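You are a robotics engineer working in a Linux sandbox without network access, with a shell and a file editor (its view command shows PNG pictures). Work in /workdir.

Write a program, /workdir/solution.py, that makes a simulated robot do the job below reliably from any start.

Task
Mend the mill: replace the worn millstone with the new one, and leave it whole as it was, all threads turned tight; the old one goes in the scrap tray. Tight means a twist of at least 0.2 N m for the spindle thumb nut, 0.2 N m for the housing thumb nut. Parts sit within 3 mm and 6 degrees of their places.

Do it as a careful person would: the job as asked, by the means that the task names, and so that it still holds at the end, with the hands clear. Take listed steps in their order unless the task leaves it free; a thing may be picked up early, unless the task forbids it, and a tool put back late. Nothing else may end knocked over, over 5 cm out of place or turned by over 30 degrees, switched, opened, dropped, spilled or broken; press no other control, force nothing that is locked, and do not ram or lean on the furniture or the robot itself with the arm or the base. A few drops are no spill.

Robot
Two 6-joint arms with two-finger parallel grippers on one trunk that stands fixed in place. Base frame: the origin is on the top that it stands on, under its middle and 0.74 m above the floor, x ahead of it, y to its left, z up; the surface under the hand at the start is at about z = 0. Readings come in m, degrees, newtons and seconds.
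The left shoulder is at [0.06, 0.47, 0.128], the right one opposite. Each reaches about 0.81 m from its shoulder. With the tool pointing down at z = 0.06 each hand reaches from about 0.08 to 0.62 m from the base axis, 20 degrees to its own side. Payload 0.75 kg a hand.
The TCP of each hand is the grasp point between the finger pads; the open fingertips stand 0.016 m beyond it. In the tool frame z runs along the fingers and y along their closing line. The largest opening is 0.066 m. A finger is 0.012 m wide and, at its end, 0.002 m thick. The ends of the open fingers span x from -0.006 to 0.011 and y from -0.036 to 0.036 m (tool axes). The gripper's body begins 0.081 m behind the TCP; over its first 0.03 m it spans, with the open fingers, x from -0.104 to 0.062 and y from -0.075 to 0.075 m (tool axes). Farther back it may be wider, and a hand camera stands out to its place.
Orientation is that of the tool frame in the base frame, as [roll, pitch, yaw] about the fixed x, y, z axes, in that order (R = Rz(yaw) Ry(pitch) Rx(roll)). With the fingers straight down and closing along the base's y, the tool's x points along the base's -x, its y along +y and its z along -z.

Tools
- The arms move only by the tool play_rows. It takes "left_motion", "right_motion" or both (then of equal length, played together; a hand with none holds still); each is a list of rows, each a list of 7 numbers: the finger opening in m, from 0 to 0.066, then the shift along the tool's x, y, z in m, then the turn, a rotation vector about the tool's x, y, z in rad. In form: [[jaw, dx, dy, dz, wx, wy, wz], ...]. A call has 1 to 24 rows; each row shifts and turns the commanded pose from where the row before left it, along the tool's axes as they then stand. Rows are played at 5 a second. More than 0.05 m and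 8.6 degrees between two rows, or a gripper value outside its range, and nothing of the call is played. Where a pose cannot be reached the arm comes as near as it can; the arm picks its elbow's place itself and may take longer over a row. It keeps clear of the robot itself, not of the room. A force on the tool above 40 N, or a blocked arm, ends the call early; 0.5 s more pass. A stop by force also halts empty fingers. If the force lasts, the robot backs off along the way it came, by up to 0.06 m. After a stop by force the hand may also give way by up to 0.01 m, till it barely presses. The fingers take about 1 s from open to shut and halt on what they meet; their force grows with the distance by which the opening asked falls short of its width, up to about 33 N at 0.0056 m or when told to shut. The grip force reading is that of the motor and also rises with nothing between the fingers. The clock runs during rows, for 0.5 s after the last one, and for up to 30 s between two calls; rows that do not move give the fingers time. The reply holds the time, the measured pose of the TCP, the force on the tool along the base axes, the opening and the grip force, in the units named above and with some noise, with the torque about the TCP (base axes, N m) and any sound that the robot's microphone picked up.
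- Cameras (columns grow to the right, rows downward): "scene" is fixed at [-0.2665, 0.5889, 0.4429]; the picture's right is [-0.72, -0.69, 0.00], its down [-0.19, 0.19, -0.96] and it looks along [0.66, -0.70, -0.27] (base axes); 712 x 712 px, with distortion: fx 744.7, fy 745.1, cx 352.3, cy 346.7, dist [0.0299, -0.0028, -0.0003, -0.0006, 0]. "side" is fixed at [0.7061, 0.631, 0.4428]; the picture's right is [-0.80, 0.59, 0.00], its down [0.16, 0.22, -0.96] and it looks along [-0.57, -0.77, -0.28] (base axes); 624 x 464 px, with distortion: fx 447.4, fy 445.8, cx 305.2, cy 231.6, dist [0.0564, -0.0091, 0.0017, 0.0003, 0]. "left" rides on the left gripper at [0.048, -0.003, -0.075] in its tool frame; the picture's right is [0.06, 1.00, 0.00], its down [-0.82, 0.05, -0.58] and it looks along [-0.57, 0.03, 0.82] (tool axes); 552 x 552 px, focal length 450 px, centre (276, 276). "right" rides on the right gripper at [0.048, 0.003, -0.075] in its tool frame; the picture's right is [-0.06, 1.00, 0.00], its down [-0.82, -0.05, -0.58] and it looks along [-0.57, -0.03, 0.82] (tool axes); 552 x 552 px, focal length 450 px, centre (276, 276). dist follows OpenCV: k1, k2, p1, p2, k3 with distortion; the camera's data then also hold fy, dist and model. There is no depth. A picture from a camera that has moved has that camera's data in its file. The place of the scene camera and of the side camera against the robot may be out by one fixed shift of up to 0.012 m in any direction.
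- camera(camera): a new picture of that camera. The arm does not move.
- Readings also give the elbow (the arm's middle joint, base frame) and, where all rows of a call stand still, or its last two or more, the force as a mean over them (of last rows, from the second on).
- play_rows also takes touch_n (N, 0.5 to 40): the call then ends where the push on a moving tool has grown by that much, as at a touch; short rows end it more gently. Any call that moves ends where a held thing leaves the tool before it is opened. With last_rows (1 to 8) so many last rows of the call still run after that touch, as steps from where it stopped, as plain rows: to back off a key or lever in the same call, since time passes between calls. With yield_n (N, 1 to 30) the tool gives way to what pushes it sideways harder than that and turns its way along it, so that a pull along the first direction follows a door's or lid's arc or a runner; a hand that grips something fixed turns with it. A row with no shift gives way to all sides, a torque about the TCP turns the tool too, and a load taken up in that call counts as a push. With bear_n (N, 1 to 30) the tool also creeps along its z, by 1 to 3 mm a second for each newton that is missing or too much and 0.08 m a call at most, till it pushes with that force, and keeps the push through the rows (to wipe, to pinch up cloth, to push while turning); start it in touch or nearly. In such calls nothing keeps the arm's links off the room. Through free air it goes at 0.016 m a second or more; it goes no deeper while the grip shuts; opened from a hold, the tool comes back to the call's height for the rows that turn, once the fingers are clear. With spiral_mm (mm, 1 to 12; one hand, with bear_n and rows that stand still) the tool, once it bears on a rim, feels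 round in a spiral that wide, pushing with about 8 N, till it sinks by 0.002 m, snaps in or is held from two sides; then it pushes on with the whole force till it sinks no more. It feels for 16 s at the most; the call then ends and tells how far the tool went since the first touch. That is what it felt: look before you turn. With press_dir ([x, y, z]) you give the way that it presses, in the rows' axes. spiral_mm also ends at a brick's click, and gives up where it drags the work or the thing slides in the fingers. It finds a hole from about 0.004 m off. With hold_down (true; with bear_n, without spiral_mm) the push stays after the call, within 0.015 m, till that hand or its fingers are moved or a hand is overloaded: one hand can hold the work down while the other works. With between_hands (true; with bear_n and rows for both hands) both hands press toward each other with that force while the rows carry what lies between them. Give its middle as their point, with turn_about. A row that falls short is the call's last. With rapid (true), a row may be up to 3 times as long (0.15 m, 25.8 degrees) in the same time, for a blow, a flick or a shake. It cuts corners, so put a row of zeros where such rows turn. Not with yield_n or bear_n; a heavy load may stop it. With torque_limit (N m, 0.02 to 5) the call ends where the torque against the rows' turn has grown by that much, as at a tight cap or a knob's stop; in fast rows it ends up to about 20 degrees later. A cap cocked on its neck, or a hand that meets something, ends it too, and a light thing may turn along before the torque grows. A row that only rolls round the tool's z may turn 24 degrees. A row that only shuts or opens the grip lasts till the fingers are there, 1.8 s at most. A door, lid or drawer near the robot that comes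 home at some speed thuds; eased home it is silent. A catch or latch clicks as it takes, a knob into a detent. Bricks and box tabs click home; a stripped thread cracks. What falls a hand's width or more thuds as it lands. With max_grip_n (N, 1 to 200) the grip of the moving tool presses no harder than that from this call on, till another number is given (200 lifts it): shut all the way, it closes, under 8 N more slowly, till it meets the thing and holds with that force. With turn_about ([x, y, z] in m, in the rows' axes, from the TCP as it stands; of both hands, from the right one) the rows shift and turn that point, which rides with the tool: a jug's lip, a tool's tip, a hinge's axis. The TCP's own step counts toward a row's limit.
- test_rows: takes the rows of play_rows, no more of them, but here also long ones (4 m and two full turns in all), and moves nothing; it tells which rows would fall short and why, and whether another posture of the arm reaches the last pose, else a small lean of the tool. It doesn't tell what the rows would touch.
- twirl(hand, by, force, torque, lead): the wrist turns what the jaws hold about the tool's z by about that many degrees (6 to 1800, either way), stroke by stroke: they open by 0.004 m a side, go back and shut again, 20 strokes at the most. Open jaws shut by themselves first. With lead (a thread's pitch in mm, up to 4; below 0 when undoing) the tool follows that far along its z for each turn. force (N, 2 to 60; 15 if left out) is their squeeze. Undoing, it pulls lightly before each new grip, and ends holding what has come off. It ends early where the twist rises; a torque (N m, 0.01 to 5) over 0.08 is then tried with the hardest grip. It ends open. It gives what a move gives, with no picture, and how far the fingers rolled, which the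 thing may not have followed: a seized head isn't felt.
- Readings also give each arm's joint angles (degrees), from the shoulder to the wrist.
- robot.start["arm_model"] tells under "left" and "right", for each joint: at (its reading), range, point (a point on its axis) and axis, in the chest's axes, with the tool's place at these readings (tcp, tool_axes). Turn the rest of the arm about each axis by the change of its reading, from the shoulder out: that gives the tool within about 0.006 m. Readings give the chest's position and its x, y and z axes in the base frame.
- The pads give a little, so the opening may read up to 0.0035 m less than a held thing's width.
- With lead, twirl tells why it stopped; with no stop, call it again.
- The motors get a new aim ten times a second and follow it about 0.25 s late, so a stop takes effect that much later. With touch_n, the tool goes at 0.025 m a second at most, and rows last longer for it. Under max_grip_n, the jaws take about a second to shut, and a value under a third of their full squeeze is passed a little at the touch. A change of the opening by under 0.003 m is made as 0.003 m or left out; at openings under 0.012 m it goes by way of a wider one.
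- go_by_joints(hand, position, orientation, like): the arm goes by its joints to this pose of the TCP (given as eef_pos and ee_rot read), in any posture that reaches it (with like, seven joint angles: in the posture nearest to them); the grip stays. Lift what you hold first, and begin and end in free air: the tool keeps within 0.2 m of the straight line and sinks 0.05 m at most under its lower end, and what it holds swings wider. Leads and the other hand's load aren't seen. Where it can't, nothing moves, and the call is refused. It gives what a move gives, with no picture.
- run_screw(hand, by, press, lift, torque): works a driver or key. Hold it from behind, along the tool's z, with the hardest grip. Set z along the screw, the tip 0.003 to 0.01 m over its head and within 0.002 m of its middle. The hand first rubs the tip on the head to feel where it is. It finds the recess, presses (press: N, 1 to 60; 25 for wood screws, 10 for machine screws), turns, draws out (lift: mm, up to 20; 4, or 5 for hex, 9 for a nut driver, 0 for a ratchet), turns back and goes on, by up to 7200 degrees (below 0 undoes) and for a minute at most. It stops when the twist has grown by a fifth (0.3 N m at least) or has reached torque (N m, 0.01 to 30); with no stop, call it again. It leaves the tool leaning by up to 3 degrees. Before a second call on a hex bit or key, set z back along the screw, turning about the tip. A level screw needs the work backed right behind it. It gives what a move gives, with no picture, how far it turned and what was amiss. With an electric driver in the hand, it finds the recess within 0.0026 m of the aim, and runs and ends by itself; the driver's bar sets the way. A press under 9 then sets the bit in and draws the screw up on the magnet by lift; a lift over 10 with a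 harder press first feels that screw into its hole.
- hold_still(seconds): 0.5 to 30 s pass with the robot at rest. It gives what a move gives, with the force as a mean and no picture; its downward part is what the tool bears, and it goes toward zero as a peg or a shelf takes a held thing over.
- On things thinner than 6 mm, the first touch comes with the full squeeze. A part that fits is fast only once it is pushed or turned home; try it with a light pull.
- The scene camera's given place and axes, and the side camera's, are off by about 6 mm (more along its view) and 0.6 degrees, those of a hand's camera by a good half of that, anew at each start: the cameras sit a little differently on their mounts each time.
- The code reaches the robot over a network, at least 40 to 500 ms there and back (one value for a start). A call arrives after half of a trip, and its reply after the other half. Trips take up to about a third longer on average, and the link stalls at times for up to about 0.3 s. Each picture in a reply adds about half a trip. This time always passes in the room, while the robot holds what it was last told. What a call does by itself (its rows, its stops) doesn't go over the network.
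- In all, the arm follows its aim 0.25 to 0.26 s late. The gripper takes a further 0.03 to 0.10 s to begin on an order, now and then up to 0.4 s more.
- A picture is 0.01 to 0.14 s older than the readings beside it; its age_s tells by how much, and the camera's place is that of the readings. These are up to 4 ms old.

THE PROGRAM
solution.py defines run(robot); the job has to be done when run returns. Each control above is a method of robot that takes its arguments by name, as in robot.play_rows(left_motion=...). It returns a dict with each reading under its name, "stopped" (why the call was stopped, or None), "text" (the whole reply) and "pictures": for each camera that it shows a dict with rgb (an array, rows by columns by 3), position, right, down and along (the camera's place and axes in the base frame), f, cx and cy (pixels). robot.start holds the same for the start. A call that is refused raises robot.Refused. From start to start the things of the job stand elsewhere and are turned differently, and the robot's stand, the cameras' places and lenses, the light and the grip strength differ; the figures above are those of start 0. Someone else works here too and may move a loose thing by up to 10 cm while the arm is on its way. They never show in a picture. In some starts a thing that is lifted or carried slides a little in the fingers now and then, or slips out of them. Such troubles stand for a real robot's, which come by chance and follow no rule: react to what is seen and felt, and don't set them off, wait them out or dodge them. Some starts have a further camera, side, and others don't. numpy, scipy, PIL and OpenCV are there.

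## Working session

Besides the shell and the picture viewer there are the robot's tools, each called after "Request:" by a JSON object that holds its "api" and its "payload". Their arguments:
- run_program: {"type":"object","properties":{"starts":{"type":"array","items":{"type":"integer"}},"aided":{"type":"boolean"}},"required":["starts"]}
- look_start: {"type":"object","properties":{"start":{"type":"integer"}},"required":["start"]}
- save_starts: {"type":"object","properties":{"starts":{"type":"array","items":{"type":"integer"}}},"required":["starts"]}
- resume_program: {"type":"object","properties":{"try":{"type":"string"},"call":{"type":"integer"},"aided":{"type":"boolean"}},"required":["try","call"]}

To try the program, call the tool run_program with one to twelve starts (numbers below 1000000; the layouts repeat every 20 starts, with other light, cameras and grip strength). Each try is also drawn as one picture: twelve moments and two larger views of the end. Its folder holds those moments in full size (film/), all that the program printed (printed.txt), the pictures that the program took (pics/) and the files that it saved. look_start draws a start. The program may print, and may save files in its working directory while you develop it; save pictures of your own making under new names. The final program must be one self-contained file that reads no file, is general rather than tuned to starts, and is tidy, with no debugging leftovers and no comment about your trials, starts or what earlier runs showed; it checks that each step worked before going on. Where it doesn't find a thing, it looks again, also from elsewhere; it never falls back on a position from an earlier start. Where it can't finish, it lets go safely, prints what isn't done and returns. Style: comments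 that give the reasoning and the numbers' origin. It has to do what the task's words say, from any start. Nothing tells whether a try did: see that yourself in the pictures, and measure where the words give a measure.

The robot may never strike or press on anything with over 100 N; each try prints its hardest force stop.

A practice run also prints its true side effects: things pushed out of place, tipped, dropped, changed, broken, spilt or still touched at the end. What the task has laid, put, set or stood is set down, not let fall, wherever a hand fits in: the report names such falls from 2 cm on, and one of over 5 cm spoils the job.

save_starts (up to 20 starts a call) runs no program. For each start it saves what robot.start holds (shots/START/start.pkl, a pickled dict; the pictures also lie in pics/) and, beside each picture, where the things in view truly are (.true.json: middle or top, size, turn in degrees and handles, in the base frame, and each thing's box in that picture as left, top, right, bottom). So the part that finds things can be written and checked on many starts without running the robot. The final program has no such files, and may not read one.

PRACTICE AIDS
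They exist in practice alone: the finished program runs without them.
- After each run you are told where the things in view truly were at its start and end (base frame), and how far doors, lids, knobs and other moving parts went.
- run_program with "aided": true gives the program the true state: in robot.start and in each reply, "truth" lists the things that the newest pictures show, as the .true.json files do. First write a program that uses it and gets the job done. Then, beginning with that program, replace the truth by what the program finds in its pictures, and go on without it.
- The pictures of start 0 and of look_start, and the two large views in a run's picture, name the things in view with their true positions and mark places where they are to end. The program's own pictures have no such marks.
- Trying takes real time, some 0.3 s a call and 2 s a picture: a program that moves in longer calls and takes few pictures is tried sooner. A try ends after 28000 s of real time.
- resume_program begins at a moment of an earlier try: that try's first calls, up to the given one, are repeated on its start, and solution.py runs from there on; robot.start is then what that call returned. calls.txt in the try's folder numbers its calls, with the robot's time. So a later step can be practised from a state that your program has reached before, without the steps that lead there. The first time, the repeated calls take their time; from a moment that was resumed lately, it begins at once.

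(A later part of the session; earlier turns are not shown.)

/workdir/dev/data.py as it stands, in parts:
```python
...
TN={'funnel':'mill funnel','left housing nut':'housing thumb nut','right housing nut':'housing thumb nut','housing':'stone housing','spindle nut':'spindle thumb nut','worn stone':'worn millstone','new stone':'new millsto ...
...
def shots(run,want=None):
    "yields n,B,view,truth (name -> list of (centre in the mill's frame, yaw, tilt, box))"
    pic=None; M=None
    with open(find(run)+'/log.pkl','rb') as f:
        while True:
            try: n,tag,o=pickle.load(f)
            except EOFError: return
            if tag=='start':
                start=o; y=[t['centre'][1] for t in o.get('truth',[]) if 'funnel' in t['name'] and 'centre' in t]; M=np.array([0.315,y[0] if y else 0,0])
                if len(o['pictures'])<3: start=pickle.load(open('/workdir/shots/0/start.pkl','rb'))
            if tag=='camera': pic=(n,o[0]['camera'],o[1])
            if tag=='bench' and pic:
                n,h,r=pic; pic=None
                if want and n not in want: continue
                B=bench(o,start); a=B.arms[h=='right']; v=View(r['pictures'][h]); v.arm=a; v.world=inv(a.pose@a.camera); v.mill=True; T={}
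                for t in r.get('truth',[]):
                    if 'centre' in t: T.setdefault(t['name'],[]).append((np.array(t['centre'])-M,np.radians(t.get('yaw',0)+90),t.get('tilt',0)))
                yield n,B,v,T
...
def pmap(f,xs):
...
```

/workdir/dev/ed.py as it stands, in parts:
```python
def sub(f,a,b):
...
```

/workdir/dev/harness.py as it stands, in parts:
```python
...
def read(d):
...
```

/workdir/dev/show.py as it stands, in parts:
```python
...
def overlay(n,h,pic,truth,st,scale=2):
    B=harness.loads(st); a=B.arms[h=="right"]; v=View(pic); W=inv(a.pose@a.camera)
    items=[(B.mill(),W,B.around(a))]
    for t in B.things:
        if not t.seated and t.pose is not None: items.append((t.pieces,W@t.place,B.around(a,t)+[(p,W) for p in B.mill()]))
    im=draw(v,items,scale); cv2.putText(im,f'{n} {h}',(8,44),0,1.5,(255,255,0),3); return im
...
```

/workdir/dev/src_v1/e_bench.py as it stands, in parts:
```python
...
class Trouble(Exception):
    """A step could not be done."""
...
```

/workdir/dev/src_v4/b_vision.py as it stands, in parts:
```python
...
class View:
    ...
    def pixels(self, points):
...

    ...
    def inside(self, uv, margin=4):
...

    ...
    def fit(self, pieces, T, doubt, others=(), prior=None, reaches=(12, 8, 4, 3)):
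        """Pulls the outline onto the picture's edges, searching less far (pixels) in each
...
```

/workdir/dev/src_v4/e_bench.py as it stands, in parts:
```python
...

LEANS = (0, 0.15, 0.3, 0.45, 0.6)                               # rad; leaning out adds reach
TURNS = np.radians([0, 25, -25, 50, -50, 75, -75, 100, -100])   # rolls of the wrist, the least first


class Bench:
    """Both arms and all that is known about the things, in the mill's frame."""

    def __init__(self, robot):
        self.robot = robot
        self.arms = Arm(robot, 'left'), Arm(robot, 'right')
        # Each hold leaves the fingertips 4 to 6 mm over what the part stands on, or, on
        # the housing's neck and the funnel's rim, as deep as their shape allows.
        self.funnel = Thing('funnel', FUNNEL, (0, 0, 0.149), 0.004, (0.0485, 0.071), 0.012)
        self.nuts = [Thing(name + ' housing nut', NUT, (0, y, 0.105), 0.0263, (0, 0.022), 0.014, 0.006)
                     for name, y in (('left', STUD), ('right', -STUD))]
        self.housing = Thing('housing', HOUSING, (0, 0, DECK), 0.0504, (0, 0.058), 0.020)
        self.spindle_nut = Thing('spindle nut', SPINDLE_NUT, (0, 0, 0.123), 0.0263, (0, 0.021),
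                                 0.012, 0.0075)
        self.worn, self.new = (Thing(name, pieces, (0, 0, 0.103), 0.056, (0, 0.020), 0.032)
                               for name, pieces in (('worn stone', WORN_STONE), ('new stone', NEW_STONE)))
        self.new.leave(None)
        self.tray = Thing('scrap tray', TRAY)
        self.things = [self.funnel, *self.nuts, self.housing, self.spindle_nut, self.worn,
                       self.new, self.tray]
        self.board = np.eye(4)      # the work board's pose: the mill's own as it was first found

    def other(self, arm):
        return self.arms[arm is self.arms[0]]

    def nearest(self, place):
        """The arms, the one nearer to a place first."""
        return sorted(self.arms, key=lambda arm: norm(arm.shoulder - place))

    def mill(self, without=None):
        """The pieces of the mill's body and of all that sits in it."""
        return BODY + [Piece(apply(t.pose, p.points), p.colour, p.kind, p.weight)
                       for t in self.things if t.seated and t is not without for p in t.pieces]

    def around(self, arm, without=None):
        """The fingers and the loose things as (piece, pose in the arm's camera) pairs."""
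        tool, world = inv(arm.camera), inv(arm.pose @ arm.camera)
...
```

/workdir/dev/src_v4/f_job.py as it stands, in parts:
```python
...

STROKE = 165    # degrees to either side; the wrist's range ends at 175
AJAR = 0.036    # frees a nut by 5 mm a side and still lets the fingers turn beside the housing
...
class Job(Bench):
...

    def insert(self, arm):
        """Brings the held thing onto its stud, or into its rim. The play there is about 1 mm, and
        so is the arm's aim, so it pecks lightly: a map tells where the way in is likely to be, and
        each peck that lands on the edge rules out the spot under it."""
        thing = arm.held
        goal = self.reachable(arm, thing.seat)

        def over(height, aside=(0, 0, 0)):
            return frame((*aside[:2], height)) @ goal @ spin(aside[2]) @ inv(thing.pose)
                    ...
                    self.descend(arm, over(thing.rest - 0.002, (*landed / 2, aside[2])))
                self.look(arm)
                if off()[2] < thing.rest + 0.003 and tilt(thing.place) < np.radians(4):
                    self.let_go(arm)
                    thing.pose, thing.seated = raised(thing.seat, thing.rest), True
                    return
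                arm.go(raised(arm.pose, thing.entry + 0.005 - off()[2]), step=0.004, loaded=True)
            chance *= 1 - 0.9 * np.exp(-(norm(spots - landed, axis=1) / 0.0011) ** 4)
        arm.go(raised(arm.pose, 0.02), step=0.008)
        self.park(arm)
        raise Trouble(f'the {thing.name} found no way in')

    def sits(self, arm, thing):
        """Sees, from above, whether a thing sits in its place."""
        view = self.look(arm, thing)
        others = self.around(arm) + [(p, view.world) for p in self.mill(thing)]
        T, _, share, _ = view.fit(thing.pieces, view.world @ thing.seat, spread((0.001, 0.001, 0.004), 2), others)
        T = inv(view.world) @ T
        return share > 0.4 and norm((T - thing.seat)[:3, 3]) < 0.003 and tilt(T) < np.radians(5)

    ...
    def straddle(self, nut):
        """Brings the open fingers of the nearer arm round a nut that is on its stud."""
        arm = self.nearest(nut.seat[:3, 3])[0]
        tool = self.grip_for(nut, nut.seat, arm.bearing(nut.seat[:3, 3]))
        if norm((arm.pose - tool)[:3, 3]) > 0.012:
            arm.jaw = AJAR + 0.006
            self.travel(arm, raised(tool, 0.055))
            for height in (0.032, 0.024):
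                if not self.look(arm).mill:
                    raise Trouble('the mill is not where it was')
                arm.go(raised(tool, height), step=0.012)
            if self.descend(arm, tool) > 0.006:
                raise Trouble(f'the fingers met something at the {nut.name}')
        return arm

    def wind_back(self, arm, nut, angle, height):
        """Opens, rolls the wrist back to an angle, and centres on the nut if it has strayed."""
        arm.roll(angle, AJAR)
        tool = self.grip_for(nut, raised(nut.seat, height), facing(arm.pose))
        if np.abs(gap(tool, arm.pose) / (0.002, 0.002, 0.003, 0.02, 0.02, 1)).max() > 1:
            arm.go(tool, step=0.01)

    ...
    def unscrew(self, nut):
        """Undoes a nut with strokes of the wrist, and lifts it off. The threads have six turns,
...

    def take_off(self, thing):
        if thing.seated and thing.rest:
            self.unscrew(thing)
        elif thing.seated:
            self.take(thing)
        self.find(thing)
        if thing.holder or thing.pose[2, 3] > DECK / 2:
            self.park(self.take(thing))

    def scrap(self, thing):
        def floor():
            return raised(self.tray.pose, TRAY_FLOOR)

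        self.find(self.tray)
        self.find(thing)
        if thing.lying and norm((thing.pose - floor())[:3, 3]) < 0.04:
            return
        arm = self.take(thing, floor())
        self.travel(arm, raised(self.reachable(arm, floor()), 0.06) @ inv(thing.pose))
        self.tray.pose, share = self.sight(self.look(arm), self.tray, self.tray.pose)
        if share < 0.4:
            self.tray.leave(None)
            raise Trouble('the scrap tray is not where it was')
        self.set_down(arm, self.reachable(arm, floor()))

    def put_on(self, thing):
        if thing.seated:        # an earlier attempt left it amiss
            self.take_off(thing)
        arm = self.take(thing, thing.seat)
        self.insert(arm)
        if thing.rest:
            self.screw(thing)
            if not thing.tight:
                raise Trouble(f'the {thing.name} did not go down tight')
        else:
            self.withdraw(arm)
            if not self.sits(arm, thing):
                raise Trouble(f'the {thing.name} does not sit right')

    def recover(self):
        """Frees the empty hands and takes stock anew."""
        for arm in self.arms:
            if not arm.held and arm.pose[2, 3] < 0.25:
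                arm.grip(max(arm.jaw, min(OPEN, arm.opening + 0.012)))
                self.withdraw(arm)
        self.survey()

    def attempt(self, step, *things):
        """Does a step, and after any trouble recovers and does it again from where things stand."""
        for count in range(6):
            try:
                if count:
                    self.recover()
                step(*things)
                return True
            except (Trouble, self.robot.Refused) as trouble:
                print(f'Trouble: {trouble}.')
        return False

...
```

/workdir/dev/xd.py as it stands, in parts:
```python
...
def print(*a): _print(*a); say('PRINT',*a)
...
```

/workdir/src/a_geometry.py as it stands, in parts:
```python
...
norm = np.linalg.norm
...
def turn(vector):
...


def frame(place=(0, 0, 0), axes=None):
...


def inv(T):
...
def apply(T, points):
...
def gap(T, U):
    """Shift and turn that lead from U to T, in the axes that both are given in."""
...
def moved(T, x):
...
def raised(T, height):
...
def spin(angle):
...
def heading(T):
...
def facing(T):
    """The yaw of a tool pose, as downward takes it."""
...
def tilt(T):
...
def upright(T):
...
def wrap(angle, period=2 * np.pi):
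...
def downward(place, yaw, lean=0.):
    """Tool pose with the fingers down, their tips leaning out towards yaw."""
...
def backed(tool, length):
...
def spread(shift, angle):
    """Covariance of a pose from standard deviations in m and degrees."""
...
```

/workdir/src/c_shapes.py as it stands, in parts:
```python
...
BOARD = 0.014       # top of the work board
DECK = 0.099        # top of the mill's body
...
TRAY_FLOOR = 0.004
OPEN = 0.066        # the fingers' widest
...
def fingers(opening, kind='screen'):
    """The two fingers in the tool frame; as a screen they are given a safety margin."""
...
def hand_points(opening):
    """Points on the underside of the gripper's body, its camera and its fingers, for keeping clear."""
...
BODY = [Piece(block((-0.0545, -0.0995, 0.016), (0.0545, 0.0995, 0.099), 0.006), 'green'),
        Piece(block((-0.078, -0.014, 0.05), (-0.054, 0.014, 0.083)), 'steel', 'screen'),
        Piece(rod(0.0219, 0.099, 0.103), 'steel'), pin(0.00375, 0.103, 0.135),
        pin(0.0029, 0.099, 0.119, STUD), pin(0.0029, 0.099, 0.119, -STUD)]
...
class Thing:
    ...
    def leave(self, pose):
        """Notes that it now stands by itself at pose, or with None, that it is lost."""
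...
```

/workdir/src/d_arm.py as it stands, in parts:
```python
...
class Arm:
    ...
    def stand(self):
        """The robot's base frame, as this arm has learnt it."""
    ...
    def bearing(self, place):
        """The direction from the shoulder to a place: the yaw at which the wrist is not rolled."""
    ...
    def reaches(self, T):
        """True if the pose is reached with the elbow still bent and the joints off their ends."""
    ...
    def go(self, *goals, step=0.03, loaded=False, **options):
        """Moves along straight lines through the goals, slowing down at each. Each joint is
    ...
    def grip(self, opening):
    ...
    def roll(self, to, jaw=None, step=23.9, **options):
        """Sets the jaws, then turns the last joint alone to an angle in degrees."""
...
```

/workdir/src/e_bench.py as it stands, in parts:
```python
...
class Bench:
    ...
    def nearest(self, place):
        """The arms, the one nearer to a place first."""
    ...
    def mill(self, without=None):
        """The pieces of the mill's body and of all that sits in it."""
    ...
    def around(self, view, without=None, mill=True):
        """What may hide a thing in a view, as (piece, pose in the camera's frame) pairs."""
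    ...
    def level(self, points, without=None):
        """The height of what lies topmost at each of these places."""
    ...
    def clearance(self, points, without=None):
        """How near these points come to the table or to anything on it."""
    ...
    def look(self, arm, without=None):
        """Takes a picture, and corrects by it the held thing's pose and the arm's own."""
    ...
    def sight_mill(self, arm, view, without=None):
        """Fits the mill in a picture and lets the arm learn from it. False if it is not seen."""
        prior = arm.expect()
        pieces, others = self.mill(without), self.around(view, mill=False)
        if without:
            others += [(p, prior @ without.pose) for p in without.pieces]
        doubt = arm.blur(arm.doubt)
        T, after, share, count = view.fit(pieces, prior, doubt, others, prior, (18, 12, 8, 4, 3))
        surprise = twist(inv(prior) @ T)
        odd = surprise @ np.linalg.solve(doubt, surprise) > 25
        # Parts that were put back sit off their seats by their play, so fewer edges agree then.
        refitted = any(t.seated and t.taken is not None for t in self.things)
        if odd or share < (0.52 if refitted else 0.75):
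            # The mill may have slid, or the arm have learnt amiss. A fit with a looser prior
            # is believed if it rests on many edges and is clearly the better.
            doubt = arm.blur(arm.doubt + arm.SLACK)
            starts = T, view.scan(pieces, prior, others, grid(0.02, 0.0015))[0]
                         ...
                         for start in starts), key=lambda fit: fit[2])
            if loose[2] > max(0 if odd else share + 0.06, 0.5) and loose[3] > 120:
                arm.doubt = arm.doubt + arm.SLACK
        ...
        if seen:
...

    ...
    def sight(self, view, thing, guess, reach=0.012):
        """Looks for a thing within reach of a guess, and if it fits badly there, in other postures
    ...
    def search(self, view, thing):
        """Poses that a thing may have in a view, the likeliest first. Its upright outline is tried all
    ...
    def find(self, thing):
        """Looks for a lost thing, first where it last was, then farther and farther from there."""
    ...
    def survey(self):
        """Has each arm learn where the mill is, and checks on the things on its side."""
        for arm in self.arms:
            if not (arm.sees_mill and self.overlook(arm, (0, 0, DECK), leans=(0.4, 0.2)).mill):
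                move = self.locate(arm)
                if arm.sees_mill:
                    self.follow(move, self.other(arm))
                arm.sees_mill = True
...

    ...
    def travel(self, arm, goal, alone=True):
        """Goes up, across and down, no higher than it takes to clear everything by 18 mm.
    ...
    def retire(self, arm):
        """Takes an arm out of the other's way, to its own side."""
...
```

```bash
cd /workdir/dev && python3 - <<'E'
from ed import sub
s=open('/workdir/src/f_job.py').read()
a=s.index('STROKE = 165'); b=s.index('    def insert(self, arm):')
new='''LEANS = (0, 0.15, 0.3, 0.45, 0.6)   # rad; leaning out adds reach
STEEPEST = (-0.72, 0.87)            # leans at which the gripper's body or camera hangs as low as its tips
TURNS = np.radians([0, 25, -25, 50, -50, 75, -75, 100, -100])   # rolls of the wrist, the least first
STROKE = 165    # degrees to either side; the wrist's range ends at 175
AJAR = 0.036    # frees a nut by 5 mm a side and still lets the fingers turn beside the housing
NEEDED = 0.2    # N m, from the task
TIGHT = 0.33    # N m: a good margin over that, and short of where the pads slip on a nut


class Job(Bench):

    # ---- choosing grips and places

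    def grip_for(self, thing, yaw, lean=0.):
        """The tool's pose in the frame of a thing that it takes. It leans about the pads' middle."""
        aside = thing.hold[0] * np.array([np.sin(yaw), -np.cos(yaw), 0])
        return backed(downward(aside + (0, 0, thing.hold[1] - 0.008), yaw, lean), 0.008)

    def workable(self, arm, thing, tool, spare=False):
        """True if the hand can come down to this pose and open there. Plans need some room to spare."""
        room = self.clearance(apply(tool, hand_points(thing.opening)), thing)
        out = frame(apply(spin(arm.bearing(tool[:3, 3])), (0.015 * spare, 0, 0.04 + thing.entry)))
        return room > (0.003 if spare else 0) and arm.reaches(tool) and arm.reaches(out @ tool)

    def goal_for(self, arm, thing, held, pose, spare=False):
        """The pose, turned if the thing is round, to which an arm can bring a thing that
        it holds so. None if there is none."""
        unrolled = arm.bearing(pose[:3, 3]) - facing(pose @ inv(held))
        for angle in unrolled + TURNS if thing.round else [0]:
            goal = moved(pose, np.array([0, 0, 0, 0, 0, angle]))
            if self.workable(arm, thing, goal @ inv(held), spare):
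                return goal
        return None

    def choose_grip(self, thing, goal=None):
        """The arm and grip with which a thing can be taken and brought to goal, or None. The housing
        is best gripped in line with its ears: then a tilt in the fingers moves both holes alike. A tipped
        thing is best gripped with both fingers level, and only to be stood upright somewhere."""
        pose, place, leans = thing.pose, thing.pose[:3, 3], LEANS
        ways = [(arm, angle + (arm.bearing(place) - heading(pose) if thing.round else 0))
                for angle in TURNS for arm in self.nearest(place)]
        if tilt(pose) > 0.1:
            if goal is not None:
                return None
            uphill = np.arctan2(pose[2, 1], pose[2, 0])
            ways = [(arm, uphill + half) for arm in self.nearest(place) for half in (0, np.pi)] + ways
        if goal is None:
            leans += (-0.3, -0.55, -0.8, 0.8) + ((-2.35, 2.35) if thing.rest else ())
        for lean, (arm, yaw) in itertools.product(leans, ways):
            tool = pose @ self.grip_for(thing, yaw, lean)
            if tool[2, 2] > -0.64 or abs(tool[2, 1]) > 0.3 or abs(wrap(facing(tool) - arm.bearing(place))) > 2.1:
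                continue
            tips = apply(tool, np.vstack([f.points[[0, 1, 4, 5]] for f in fingers(thing.opening, 'solid')]))
            tool = raised(tool, np.clip((self.level(tips, thing) - tips[:, 2]).max() + 0.0035, 0, 0.009))
            if self.workable(arm, thing, tool, True) and (
                    goal is None or self.goal_for(arm, thing, inv(tool) @ pose, goal, True) is not None):
                return arm, inv(pose) @ tool
        return None

    def posture(self, thing):
        """How the held thing can be put down: upright, unless the hand would lean too far for that."""
        lean = np.arctan2(-thing.pose[0, 2], -thing.pose[2, 2])
        pose = frame(axes=turn(thing.pose[1, :3] * (lean - np.clip(lean, *STEEPEST))))
        return raised(pose, -apply(pose, thing.points)[:, 2].min())

    def free_place(self, arm):
        """A place on the board for the held thing, with room for the fingers all round. The housing
        is long, so the round things go far out and leave it the middle."""
        thing = arm.held
        spots = [(x, y, BOARD) for x in np.arange(-0.11, 0.135, 0.01) for y in np.arange(-0.39, 0.395, 0.01)]
        turns = [0] if thing.round else np.radians([0, 45, -45, 90, -90])
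        poses = np.array([frame(spot) @ spin(angle) for spot in spots for angle in turns]) @ self.posture(thing)
        points = thing.points[::5] @ poses[:, :3, :3].transpose(0, 2, 1) + poses[:, None, :3, 3]
        on_board = (np.abs(points[..., :2] - (0.01, 0)) < (0.145, 0.435)).all((1, 2))
        poses, points = self.board @ poses[on_board], apply(self.board, points[on_board])
        room = np.full(len(poses), 0.045)
        for outline in [BODY[0].points] + [apply(t.pose, t.points) for t in self.things if t.lying]:
            sides = ConvexHull(outline[:, :2]).equations
            room = np.minimum(room, (points[..., :2] @ sides[:, :2].T + sides[:, 2]).max(2).min(1))
        # Near its own shoulder the arm is folded too tightly to work well.
        away = norm((poses[:, :3, 3] - arm.shoulder)[:, :2], axis=1)
        merit = 20 * room + (1 if thing.round else -1) * norm(poses[:, :2, 3], axis=1)
        order = [k for k in np.argsort(-merit) if 0.22 < away[k] < 0.48 and room[k] > 0.012]
        for k in order[::3]:
            goal = self.goal_for(arm, thing, thing.pose, poses[k])
            if goal is not None and abs(wrap(facing(goal @ inv(thing.pose)) - arm.bearing(goal[:3, 3]))) < 2:
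                return goal
        raise Trouble(f'there is no room for the {thing.name}')

    # ---- taking and putting

    def descend(self, arm, goal, up=np.array([0, 0, 1])):
        """Goes slowly down to goal, or till it touches. Returns how far short of goal it is then."""
        unsure = arm.go(goal, step=0.003, loaded=True, touch_n=12)
        left = up @ (arm.pose - goal)[:3, 3]
        # The joints' friction can feign a touch. Short steps tell: after a true one it gets no farther.
        while unsure and left > 0.001:
            arm.go(frame(up * max(left - 0.007, 0)) @ goal, step=0.003, loaded=True)
            before, left = left, up @ (arm.pose - goal)[:3, 3]
            unsure = before - left > 0.0025
        return left

    def take(self, thing, goal=None):
        """Gets a thing into a hand that can bring it to goal, and returns that arm. If no grip allows
        that, it is first stood in a free place, or failing that, a neighbour is moved out of the way."""
        for _ in range(6):
            self.find(thing)
            near = sorted((t for t in self.things if t.lying and t not in (thing, self.tray)),
                          key=lambda t: norm((t.pose - thing.pose)[:3, 3]))
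            plans = [(thing, goal), (thing, None)] + [(t, None) for t in near[:2]]
            for target, place in plans:
                choice = self.choose_grip(target, place)
                if choice:
                    break
            else:
                break
            if self.pick(target, *choice):
                if target is thing and place is goal:
                    return thing.holder
                self.park(target.holder)
        raise Trouble(f'no hand can get at the {thing.name}')

    def pick(self, thing, arm, grip):
        """Takes a thing up with this grip. False if a near look shows that it needs another."""
        planned, seated = thing.pose @ grip, thing.seated
        clear = 0.026 - apply(inv(grip), thing.points)[:, 2].min()      # the fingertips 10 mm short of it
        arm.jaw = min(OPEN, thing.width + 0.03)
        self.travel(arm, backed(planned, clear + 0.03))
        arm.jaw = thing.opening
        for length in (clear, clear - 0.005):
            view = self.look(arm)
            if seated and not view.mill:
                raise Trouble('the mill is not where it was')
            if not seated:
                pose, share = self.sight(view, thing, thing.pose)
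                thing.leave(pose if share > 0.45 else None)
                if thing.pose is None:
                    raise Trouble(f'the {thing.name} is not where it was')
            tool = thing.pose @ grip
            if norm(gap(tool, planned)[3:]) > 0.12 or not self.workable(arm, thing, tool):
                return False
            arm.go(backed(tool, length), step=0.012)
        if self.descend(arm, tool, -tool[:3, 2]) > 0.006:
            raise Trouble(f'the fingers met something at the {thing.name}')
        before = arm.pose
        if abs(arm.grip(0) - thing.width) > 0.006:
            raise Trouble(f'the fingers did not get hold of the {thing.name}')
        self.hold(arm, thing, inv(before) @ thing.pose)
        self.lift(arm, thing.entry if thing.place[2, 3] > DECK / 2 else 0.005)
        self.look(arm)
        return True

    def hold(self, arm, thing, held):
        """Notes a thing as held. Shutting, the fingers have centred it between them."""
        middle = apply(held, (0, 0, thing.hold[1]))[1]
        held[1, 3] -= middle - np.sign(middle) * thing.hold[0]
        thing.pose = thing.taken = held
        thing.holder, arm.held, thing.seated, thing.fallen = arm, thing, False, False

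    def lift(self, arm, length):
        """Draws the held thing straight up, off a stud of this length. The first short pull
        shows whether it is free: a long one would lift the whole mill."""
        start = arm.pose
        for height in (0.007, length + 0.008):
            arm.go(raised(start, height), step=0.004, loaded=True)
            if (arm.pose - start)[2, 3] < height - 0.0062:
                thing = arm.held
                arm.go(start, step=0.004, loaded=True)
                self.let_go(arm)
                thing.seated = norm((thing.pose - thing.seat)[:3, 3]) < thing.entry
                raise Trouble(f'the {thing.name} sticks')

    def let_go(self, arm):
        thing = arm.held
        thing.leave(upright(thing.place) if tilt(thing.place) < 0.3 else thing.place)
        arm.grip(thing.opening)

    def withdraw(self, arm):
        """Backs away from what the open fingers stand round, and unwinds the wrist."""
        arm.go(backed(arm.pose, 0.045), step=0.012)
        if abs(arm.rolled) > 135:
            arm.roll(0)

    def set_down(self, arm, goal):
        """Stands the held thing at goal, from just above it, and sees that it stays there."""
        thing = arm.held
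        arm.go(raised(goal, 0.028) @ inv(thing.pose), step=0.012)
        if self.descend(arm, raised(goal, -0.003) @ inv(thing.pose)) > 0.009:
            arm.go(raised(arm.pose, 0.03), step=0.012)
            raise Trouble(f'the {thing.name} met something on its way down')
        self.let_go(arm)
        thing.pose[2, 3] = goal[2, 3]
        self.withdraw(arm)
        pose, share = self.sight(self.look(arm), thing, thing.pose)
        thing.leave(pose if share > 0.4 else None)
        if thing.pose is None:
            raise Trouble(f'the {thing.name} did not stay where it was put')

    def park(self, arm):
        goal = self.free_place(arm)
        self.travel(arm, raised(goal, 0.045) @ inv(arm.held.pose))
        self.look(arm)
        self.set_down(arm, goal)

    def reachable(self, arm, pose):
        goal = self.goal_for(arm, arm.held, arm.held.pose, pose)
        if goal is None:
            raise Trouble(f'the {arm.held.name} has to be gripped anew')
        return goal

'''
open('/workdir/src/f_job.py','w').write(s[:a]+new+s[b:])
sub('f_job.py','''        arm.go(raised(arm.pose, 0.02), step=0.008)
        self.park(arm)
''','''        arm.go(raised(arm.pose, 0.02), step=0.008)
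''')
sub('f_job.py','''        others = self.around(arm) + [(p, view.world) for p in self.mill(thing)]
        T, _, share, _ = view.fit(thing.pieces, view.world @ thing.seat, spread((0.001, 0.001, 0.004), 2), others)
''','''        T, _, share, _ = view.fit(thing.pieces, view.world @ thing.seat, spread((0.001, 0.001, 0.004), 2),
                                  self.around(view, thing))
''')
sub('f_job.py','''        tool = self.grip_for(nut, nut.seat, arm.bearing(nut.seat[:3, 3]))
        if norm((arm.pose - tool)[:3, 3]) > 0.012:
''','''        tool = nut.seat @ self.grip_for(nut, arm.bearing(nut.seat[:3, 3]))
        if norm((arm.pose - tool)[:3, 3]) > 0.012 or tilt(arm.pose) < np.radians(175):
''')
sub('f_job.py','self.grip_for(nut, raised(nut.seat, height), facing(arm.pose))','raised(nut.seat, height) @ self.grip_for(nut, facing(arm.pose))')
s=open('/workdir/src/f_job.py').read()
a=s.index('    def take_off(self'); b=s.index('    def put_on(self')
s=s[:a]+'''    def take_off(self, thing):
        if thing.seated and thing.rest:
            self.unscrew(thing)
        self.find(thing)
        if thing.place[2, 3] > DECK / 2:
            self.park(thing.holder or self.take(thing))

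    def scrap(self, thing):
        def floor():
            return raised(self.tray.pose, TRAY_FLOOR)

        self.find(self.tray)
        self.find(thing)
        # If it has fallen in, it is taken up and set down properly, provided the fingers fit round it.
        if norm((thing.pose - floor())[:3, 3]) < 0.04 and not (thing.fallen and self.choose_grip(thing)):
            return
        arm = self.take(thing, floor())
        self.travel(arm, raised(self.reachable(arm, floor()), 0.06) @ inv(thing.pose))
        pose, share = self.sight(self.look(arm), self.tray, self.tray.pose)
        if share < 0.3:
            self.tray.leave(None)
            raise Trouble('the scrap tray is not where it was')
        if share > 0.7:     # the stone hides much of it, so only a good fit beats the earlier one
            self.tray.pose = pose
        self.set_down(arm, self.reachable(arm, floor()))

'''+s[b:]
open('/workdir/src/f_job.py','w').write(s)
sub('f_job.py','''        """Frees the empty hands and takes stock anew."""
        for arm in self.arms:
            if not arm.held and arm.pose[2, 3] < 0.25:
                arm.grip(max(arm.jaw, min(OPEN, arm.opening + 0.012)))
                self.withdraw(arm)
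        self.survey()
''','''        """Frees the hands: the empty ones first, so that they cannot drag anything along."""
        for arm in sorted(self.arms, key=lambda arm: arm.held is not None):
            if arm.held:
                self.park(arm)
            elif self.clearance(apply(arm.pose, hand_points(arm.opening))) < 0.03:
                arm.grip(max(arm.jaw, min(OPEN, arm.opening + 0.012)))
                self.withdraw(arm)
''')
sub('f_job.py','def recover(self):','def free_hands(self):')
sub('f_job.py','''        """Does a step, and after any trouble recovers and does it again from where things stand."""
        for count in range(6):
            try:
                if count:
                    self.recover()
''','''        """Does a step. After any trouble it takes stock anew, and goes on from where things stand."""
        for count in range(6):
            try:
                if count and things:
                    self.free_hands()
                    self.survey()
''')
sub('f_job.py','''        for arm in self.arms:
            if arm.held:
                self.park(arm)
            self.retire(arm)
''','''        self.free_hands()
        for arm in self.arms:
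            self.retire(arm)
''')
sub('e_bench.py','''            if loose[2] > max(0 if odd else share + 0.06, 0.5) and loose[3] > 120:''','''            if loose[2] > max(0 if odd else share + 0.06, 0.5) and loose[3] > (45 if loose[2] > 0.9 else 120):''')
sub('e_bench.py','''            # is believed if it rests on many edges and is clearly the better.''','''            # is believed if it rests on many edges, or on nearly all in view, and is clearly the better.''')
E
sed -i 's/v.arm=a; v.world=inv(a.pose@a.camera); v.mill=True/v.arm=a; v.fingers=[(p,inv(a.camera)) for p in fingers(a.opening)]; v.world=inv(a.pose@a.camera); v.mill=True/' data.py
python3 - <<'E'
s=open('/workdir/dev/show.py').read()
s=s.replace("    items=[(B.mill(),W,B.around(a))]","    v.world=W; v.fingers=[(p,inv(a.camera)) for p in fingers(a.opening)]; items=[(B.mill(),W,B.around(v,mill=False))]").replace("B.around(a,t)+[(p,W) for p in B.mill()]","B.around(v,t)")
open('/workdir/dev/show.py','w').write(s)
E
cat > t28.py <<'E'
"search on given recorded pictures. usage: t28.py run:name:call,call ..."
from data import *
def one(arg):
    run,name,calls=arg.split(':'); out=[]; ims=[]
    calls=[int(c) for c in calls.split(',')] if ',' in calls or '-' not in calls else range(*map(int,calls.split('-')))
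    for n,B,v,T in shots(run,calls):
        t=[t for t in B.things if t.name.startswith(name)][0]; t.leave(None); c=T.get(TN[t.name])
        if not c: continue
        c=min(c,key=lambda x:norm(x[0]-t.last[:3,3])); uv=v.pixels(apply(v.world,c[0]))
        if not v.inside(uv): continue
        t0=time.time(); F=B.search(v,t)
        out.append(f'{run} {n} uv {np.round(uv)} d {norm(apply(v.world,c[0])):.2f} true tilt {c[2]} {time.time()-t0:.1f}s '+' | '.join(f'{np.round((apply(P,t.middle)-c[0])*1e3)} {np.degrees(tilt(P)):.0f} {B.sight(v,t,P,0.002)[1]:.2f}' for P in F[:4]))
    return '\n'.join(out)
if __name__=='__main__':
    for r in pmap(one,sys.argv[1:]): print(r)
E
export OMP_NUM_THREADS=1; time python3 t28.py 014_start100:spindle:146-175 014_start108:housing:262-312 011_start41:new:182-230
```

```text
014_start100 153 uv [314. 209.] d 0.34 true tilt 57 4.8s 
014_start100 155 uv [74. 69.] d 0.33 true tilt 57 5.2s [ 0.  1. -1.] 60 0.84 | [ 0.  1. -1.] 60 0.82
014_start100 158 uv [405. 218.] d 0.46 true tilt 57 4.8s 
014_start100 160 uv [416. 458.] d 0.58 true tilt 57 4.8s 
014_start100 165 uv [218. 197.] d 0.34 true tilt 57 5.1s [ 18. 202.  10.] 176 0.78
014_start100 167 uv [336. 212.] d 0.34 true tilt 57 4.6s 
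014_start100 171 uv [ 94. 286.] d 0.41 true tilt 57 4.8s [129.  17.  -3.] 0 0.00 | [  6. 207.  12.] 10 1.00
014_start100 174 uv [463. 222.] d 0.31 true tilt 57 4.7s [136. -18.  -3.] 0 0.00
014_start108 282 uv [389.  59.] d 0.31 true tilt 7 19.0s [1. 1. 1.] 8 0.91 | [1. 1. 1.] 8 0.91
014_start108 284 uv [346.  16.] d 0.30 true tilt 7 14.9s 
014_start108 286 uv [504. 129.] d 0.34 true tilt 7 13.1s 
014_start108 288 uv [271. 112.] d 0.15 true tilt 7 10.1s 
014_start108 306 uv [280. 168.] d 0.32 true tilt 7 16.2s [ 1.  1. -0.] 7 0.92
014_start108 308 uv [352.  13.] d 0.30 true tilt 7 16.5s 
014_start108 310 uv [498. 129.] d 0.34 true tilt 7 13.4s 
011_start41 190 uv [201. 103.] d 0.33 true tilt 26 4.4s [0. 0. 2.] 25 0.99
011_start41 195 uv [518. 166.] d 0.48 true tilt 26 3.6s 
011_start41 197 uv [510. 414.] d 0.58 true tilt 26 4.7s 
011_start41 202 uv [262. 109.] d 0.32 true tilt 26 4.4s [-0. -0.  2.] 26 1.00
011_start41 204 uv [225. 113.] d 0.33 true tilt 26 4.6s [-0.  0.  2.] 26 1.00
011_start41 208 uv [ 27. 158.] d 0.38 true tilt 26 4.5s [-1.  2.  1.] 26 1.00 | [-6. -4.  8.] 58 0.93
011_start41 217 uv [475. 422.] d 0.58 true tilt 26 4.6s [ 0. -1. -0.] 26 0.98 | [ 36. 162.  13.] 25 0.65
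011_start41 226 uv [304. 113.] d 0.32 true tilt 26 5.2s [-2. -1.  2.] 24 1.00
011_start41 228 uv [272.  94.] d 0.32 true tilt 26 5.1s [-1. -2. -3.] 12 0.93
real	1m44.849s
user	3m6.867s
sys	0m0.547s
```

```bash
cd /workdir && wc -l src/*.py dev/*.py && cat src/a_geometry.py src/b_vision.py
```

```text
   114 src/a_geometry.py
   196 src/b_vision.py
   139 src/c_shapes.py
   239 src/d_arm.py
   344 src/e_bench.py
   441 src/f_job.py
    27 dev/ba.py
    48 dev/ba2.py
     7 dev/build.py
  1383 dev/clean_013.py
    18 dev/crop.py
    45 dev/data.py
     2 dev/ed.py
    17 dev/fake.py
    52 dev/harness.py
    26 dev/kin.py
    16 dev/lib.py
    79 dev/mock.py
    27 dev/model0.py
    13 dev/mont.py
    50 dev/replay.py
    19 dev/show.py
    21 dev/t1.py
    20 dev/t10.py
    23 dev/t11.py
    32 dev/t12.py
    13 dev/t13.py
    18 dev/t14.py
    22 dev/t15.py
    12 dev/t16.py
    10 dev/t17.py
    11 dev/t18.py
     9 dev/t19.py
    23 dev/t2.py
    30 dev/t20.py
    11 dev/t21.py
    24 dev/t22.py
    30 dev/t23.py
    11 dev/t24.py
    15 dev/t25.py
    15 dev/t26.py
    14 dev/t27.py
    15 dev/t28.py
    52 dev/t3.py
    14 dev/t4.py
    31 dev/t5.py
    26 dev/t6.py
    12 dev/t7.py
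    21 dev/t8.py
    16 dev/t9.py
   153 dev/v0.py
    52 dev/x1.py
    21 dev/x2.py
    24 dev/x3.py
    25 dev/x4.py
    69 dev/xc.py
    83 dev/xd.py
  4280 total
"""Mends the mill: takes it apart, changes the millstone, and puts it together again.

The fixed cameras are too coarse for fits with a millimetre of play, and the arms' readings are
degrees out. So the program fits the outlines of the mill and its parts in the hand cameras'
pictures, learns each arm's errors from these fits, and moves in the mill's own frame. Each step
checks its result; after any trouble the bench is looked over and the step is done again.
"""
import itertools

import cv2
import numpy as np
from scipy.linalg import block_diag
from scipy.spatial import ConvexHull
from scipy.spatial.transform import Rotation

norm = np.linalg.norm


# ---------------------------------------------------------------- poses (4 x 4)

def turn(vector):
    return Rotation.from_rotvec(vector).as_matrix()


def frame(place=(0, 0, 0), axes=None):
    T = np.eye(4)
    T[:3, 3] = place
    if axes is not None:
        T[:3, :3] = axes
    return T


def inv(T):
    return frame(-T[:3, :3].T @ T[:3, 3], T[:3, :3].T)


def apply(T, points):
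    return np.asarray(points) @ T[:3, :3].T + T[:3, 3]


def twist(T):
    """A pose as six numbers, shift and rotation vector; nudge is the way back."""
    return np.r_[T[:3, 3], Rotation.from_matrix(T[:3, :3]).as_rotvec()]


def nudge(x):
    return frame(x[:3], turn(x[3:]))


def gap(T, U):
    """Shift and turn that lead from U to T, in the axes that both are given in."""
    return twist(frame(T[:3, 3] - U[:3, 3], T[:3, :3] @ U[:3, :3].T))


def moved(T, x):
    return frame(T[:3, 3] + x[:3], turn(x[3:]) @ T[:3, :3])


def raised(T, height):
    return frame((0, 0, height)) @ T


def spin(angle):
    return frame(axes=turn((0, 0, angle)))


def heading(T):
    return np.arctan2(T[1, 0] - T[0, 1], T[0, 0] + T[1, 1])


def facing(T):
    """The yaw of a tool pose, as downward takes it."""
    return np.arctan2(-T[0, 1], T[1, 1])


def tilt(T):
    return np.arccos(np.clip(T[2, 2], -1, 1))


def upright(T):
    return frame(T[:3, 3]) @ spin(heading(T))


def wrap(angle, period=2 * np.pi):
    return (angle + period / 2) % period - period / 2


def downward(place, yaw, lean=0.):
    """Tool pose with the fingers down, their tips leaning out towards yaw."""
    return frame(place, turn((0, 0, yaw)) @ turn((0, -lean, 0)) @ np.diag([-1., 1, -1]))


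def backed(tool, length):
    return tool @ frame((0, 0, -length))


def spread(shift, angle):
    """Covariance of a pose from standard deviations in m and degrees."""
    return np.diag(np.r_[np.ones(3) * shift, np.radians(np.ones(3) * angle)] ** 2)


def grid(reach, step, axes=np.eye(3)):
    """Shifts on a square grid in the plane of the first two of these axes."""
    marks = np.linspace(-reach, reach, 2 * int(round(reach / step)) + 1)
    return np.array(np.meshgrid(marks, marks)).reshape(2, -1).T @ axes[:3, :2].T


def carried(doubt, T):
    """The covariance of a frame's pose, in the own axes of something that rides on it at T."""
    R = T[:3, :3].T
    A = np.block([[R, R @ np.cross(T[:3, 3], np.eye(3))], [np.zeros((3, 3)), R]])
    return A @ doubt @ A.T


# ---------------------------------------------------------------- finding outlines in pictures

def shade(rgb):
    """Log brightness and two log colour ratios: their steps at an edge hardly
    depend on the light or on a camera's colour cast. All strong reds count alike."""
    log = np.log(np.asarray(rgb, np.float32) + 20)
    return np.stack([0.35 * log.mean(-1), np.minimum(log[..., 0] - log[..., 1], 0.7),
                     0.8 * (log[..., 1] - log[..., 2])], -1)


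SHADES = {name: shade(rgb) for name, rgb in dict(
    wood=(230, 170, 100), green=(70, 120, 75), grey=(190, 170, 145), white=(225, 205, 175),
    black=(50, 40, 35), stone=(235, 205, 155), worn=(150, 100, 60), red=(200, 45, 35),
    brass=(160, 105, 15), steel=(200, 185, 165)).items()}


def agreement(step, change):
    """How far steps of shade go the expected way. Where none is expected, any way counts."""
    return np.where(change.any(-1), (step * change).sum(-1), norm(step, axis=-1))


class Piece:
    """A convex piece of a thing. A 'solid' shows its outline and hides what is behind
    it, a 'screen' only hides; a 'face' is a flat end of one, a 'hole' a dark opening, and a
    'throat' a hole that is seen through the open top of a solid."""

    def __init__(self, points, colour, kind='solid', weight=1.):
        self.points, self.colour, self.kind, self.weight = points, colour, kind, weight
        self.planes = None
        if kind in ('solid', 'screen'):
            planes = ConvexHull(points).equations
            self.planes = planes[np.unique(np.round(planes, 4), axis=0, return_index=True)[1]]

    def distance(self, points):
        """About how far each point lies outside the piece."""
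        return (points @ self.planes[:, :3].T + self.planes[:, 3]).max(1)

    def depth(self, T, rays):
        """Depth at which rays from the camera enter the piece, which lies at T."""
        normals = self.planes[:, :3] @ T[:3, :3].T
        slope = rays @ normals.T
        slope[np.abs(slope) < 1e-12] = 1e-12
        depth = (normals @ T[:3, 3] - self.planes[:, 3]) / slope
        enter = np.where(slope < 0, depth, 0).max(1)
        leave = np.where(slope > 0, depth, np.inf).min(1)
        return np.where(enter < leave, enter, np.inf)


class View:
    """A hand camera's picture. All poses in here are in the camera's frame."""

    def __init__(self, picture):
        self.rgb, self.f = picture['rgb'], picture['f']
        self.centre = np.array([picture['cx'], picture['cy']]) - 0.5
        self.size = np.array(self.rgb.shape[1::-1])
        self.shades = shade(cv2.GaussianBlur(self.rgb.astype(np.float32), (0, 0), 0.8))
        self.slopes = {}

    def pixels(self, points):
        return points[..., :2] / np.maximum(points[..., 2:], 1e-3) * self.f + self.centre

    def rays(self, uv):
        return np.concatenate([(uv - self.centre) / self.f, np.ones(uv.shape[:-1] + (1,))], -1)

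    def inside(self, uv, margin=4):
        return ((uv > margin) & (uv < self.size - 1 - margin)).all(-1)

    def sample(self, uv, image=None):
        uv = uv.astype(np.float32)
        return cv2.remap(self.shades if image is None else image, uv[..., 0], uv[..., 1],
                         cv2.INTER_LINEAR, borderMode=cv2.BORDER_REPLICATE)

    def red(self, T, reach):
        """The share of red in a square around a pose. Its two colour ratios differ by
        about 0.6, those of light and dark wood by under 0.2."""
        uv = self.pixels(apply(T, grid(reach, reach / 5)))
        return ((self.sample(uv[None])[0] @ (0, 1, -1) > 0.4) & self.inside(uv)).mean()

    def outline(self, piece, T, spacing):
        """Points along the piece's outline, and the outward direction in the picture."""
        corners = apply(T, piece.points)
        if corners[:, 2].min() < 0.008:
            return np.zeros((0, 3)), np.zeros((0, 2))
        uv = self.pixels(corners)
        i = cv2.convexHull(uv.astype(np.float32), returnPoints=False)[:, 0]
        j = np.roll(i, -1)
        sides = uv[j] - uv[i]
        lengths = norm(sides, axis=1) + 1e-9
        ends = np.r_[0, np.cumsum(lengths)]
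        count = int(np.clip(ends[-1] / spacing, 14, 900))
        along = (np.arange(count) + 0.5) * ends[-1] / count
        k = np.searchsorted(ends, along) - 1
        i, j, t = i[k], j[k], (along - ends[k]) / lengths[k]
        t = (t * corners[i, 2] / (t * corners[i, 2] + (1 - t) * corners[j, 2]))[:, None]
        points = piece.points[i] * (1 - t) + piece.points[j] * t
        outward = sides[k, ::-1] * (1, -1) / lengths[k, None]
        outward *= np.sign(((uv[i] - uv.mean(0)) * outward).sum())
        seen = self.inside(self.pixels(apply(T, points)))
        return points[seen], outward[seen]

    def edges(self, pieces, T, others=(), spacing=5):
        """The visible part of the pieces' outlines: points, outward directions, the change
        of shade to expect across them, and weights. others are (piece, pose) pairs."""
        shown = [p for p in pieces if p.kind != 'screen']
        outlines = [self.outline(p, T, spacing) for p in shown]
        points, outward = (np.vstack(part) for part in zip(*outlines))
        owner = np.repeat(np.arange(len(shown)), [len(o[0]) for o in outlines])
        solids = [(p, U) for p, U in [(p, T) for p in pieces] + list(others)
                  if p.planes is not None]
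        depth = apply(T, points)[:, 2]
        uv = self.pixels(apply(T, points))
        on, outside, within = (
            np.array([p.depth(U, self.rays(uv + step * outward)) for p, U in solids])
            for step in (0, 3, -3))
        own = np.array([[p is q and U is T for q in shown] for p, U in solids])[:, owner]
        colours = np.array([p.colour for p, _ in solids] + ['wood'])
        for k, piece in enumerate(shown):
            if piece.kind == 'throat':
                rays = self.rays(uv[owner == k])
                for j in np.flatnonzero(colours[:-1] == piece.colour):
                    entry = apply(inv(T), rays * np.minimum(on[j, owner == k], 9)[:, None])
                    own[j, owner == k] = entry[:, 2] > solids[j][0].points[:, 2].max() - 1e-4
        keep = np.where(own, np.inf, on).min(0) > depth - 0.0008
        keep &= np.where(own, np.inf, np.minimum(outside, within)).min(0) > depth - 0.008
        behind = np.where(np.isfinite(outside.min(0)), outside.argmin(0), -1)
        change = np.array([SHADES[c] for c in colours])[behind]
        for k, piece in enumerate(shown):
            mine = owner == k
            alike = colours[behind[mine]] == piece.colour
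            if piece.kind == 'solid':
                # Glossy things mirror the lamps, so they may be darker or brighter than their ground.
                change[mine] = (change[mine] - SHADES[piece.colour]) * (piece.colour not in ('worn', 'brass'))
                keep[mine] &= ~alike
            elif piece.kind == 'face':
                change[mine] = 0
                keep[mine] &= alike & (outside[:, mine].min(0) < depth[mine] + 0.008)
            else:
                change[mine] = (1, 0, 0)
        change = change[keep] / (norm(change[keep], axis=1, keepdims=True) + 1e-9)
        weights = np.array([p.weight for p in shown])[owner[keep]]
        return points[keep], outward[keep], change, weights

    def scan(self, pieces, T, others, shifts, blur=2.5):
        """Tries the outline at each of many shifts. Returns the pose at which the picture
        steps most as expected along it, and a score from 0 to 1."""
        if blur not in self.slopes:
            soft = cv2.GaussianBlur(self.shades, (0, 0), blur) * blur / 8
            self.slopes[blur] = cv2.Sobel(soft, -1, 1, 0), cv2.Sobel(soft, -1, 0, 1)
        points, outward, change, _ = self.edges(pieces, T, others, spacing=8)
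        if len(points) < 12:
            return T, 0.
        uv = self.pixels(apply(T, points) + shifts[:, None])
        slope = sum(self.sample(uv, s) * outward[:, k:k + 1] for k, s in enumerate(self.slopes[blur]))
        scores = (np.clip(agreement(slope, change) / 0.05, 0, 1) * self.inside(uv)).mean(1)
        return frame(shifts[scores.argmax()]) @ T, scores.max()

    def crossings(self, uv, outward, change, reach):
        """Places and strengths of the edges on a short line across each outline point."""
        steps = np.arange(-reach - 2., reach + 3)
        line = uv[:, None] + steps[:, None] * outward[:, None]
        aside = (outward[:, ::-1] * (1, -1))[:, None]
        shades = sum(self.sample(line + k * aside) for k in (-1.5, 0, 1.5)) / 3
        rise = agreement(shades[:, 2:] - shades[:, :-2], change[:, None])
        before, mid, after = rise[:, :-2], rise[:, 1:-1], rise[:, 2:]
        peak = (mid >= before) & (mid > after) & (mid > 0.025) & (mid > 0.35 * rise.max(1)[:, None])
        fine = 0.5 * (before - after) / np.minimum(before - 2 * mid + after, -1e-9)
        return steps[2:-2] + np.clip(fine, -0.5, 0.5), np.where(peak, mid, 0)

    def fit(self, pieces, T, doubt, others=(), prior=None, reaches=(12, 8, 4, 3)):
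        """Pulls the outline onto the picture's edges, searching less far (pixels) in each
        round; doubt is the covariance of the prior, in the thing's own axes. Returns the
        pose, its covariance, and the share and number of outline points that found an edge."""
        prior = T if prior is None else prior
        stiffness = np.linalg.inv(doubt)
        for reach in reaches:
            points, outward, change, weights = self.edges(pieces, T, others)
            if len(points) < 12:
                return T, doubt, 0., 0
            uv = self.pixels(apply(T, points))
            places, strengths = self.crossings(uv, outward, change, reach)
            for scale in np.geomspace(0.6 * reach, max(0.6, 0.2 * reach), 5):
                X = apply(T, points)
                miss = places - ((self.pixels(X) - uv) * outward).sum(1)[:, None]
                trust = np.sqrt(np.minimum(strengths / 0.3, 1)) / (1 + (miss / scale) ** 2) ** 2
                best = np.arange(len(points)), trust.argmax(1)
                miss, trust = miss[best], trust[best] * weights / max(1.5, 2 * scale) ** 2
                push = np.c_[outward, -(outward * X[:, :2]).sum(1) / X[:, 2]] * self.f / X[:, 2:]
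                push = push @ T[:3, :3]
                J = np.c_[push, np.cross(points, push)]
                total = J.T @ (J * trust[:, None]) + stiffness
                pull = J.T @ (trust * miss) - stiffness @ twist(inv(prior) @ T)
                T = T @ nudge(np.linalg.solve(total, pull))
        found = (trust > 0) & (np.abs(miss) < np.maximum(1.5, 0.0004 * self.f / X[:, 2]))
        return T, np.linalg.inv(total), np.average(found, weights=weights), found.sum()
```

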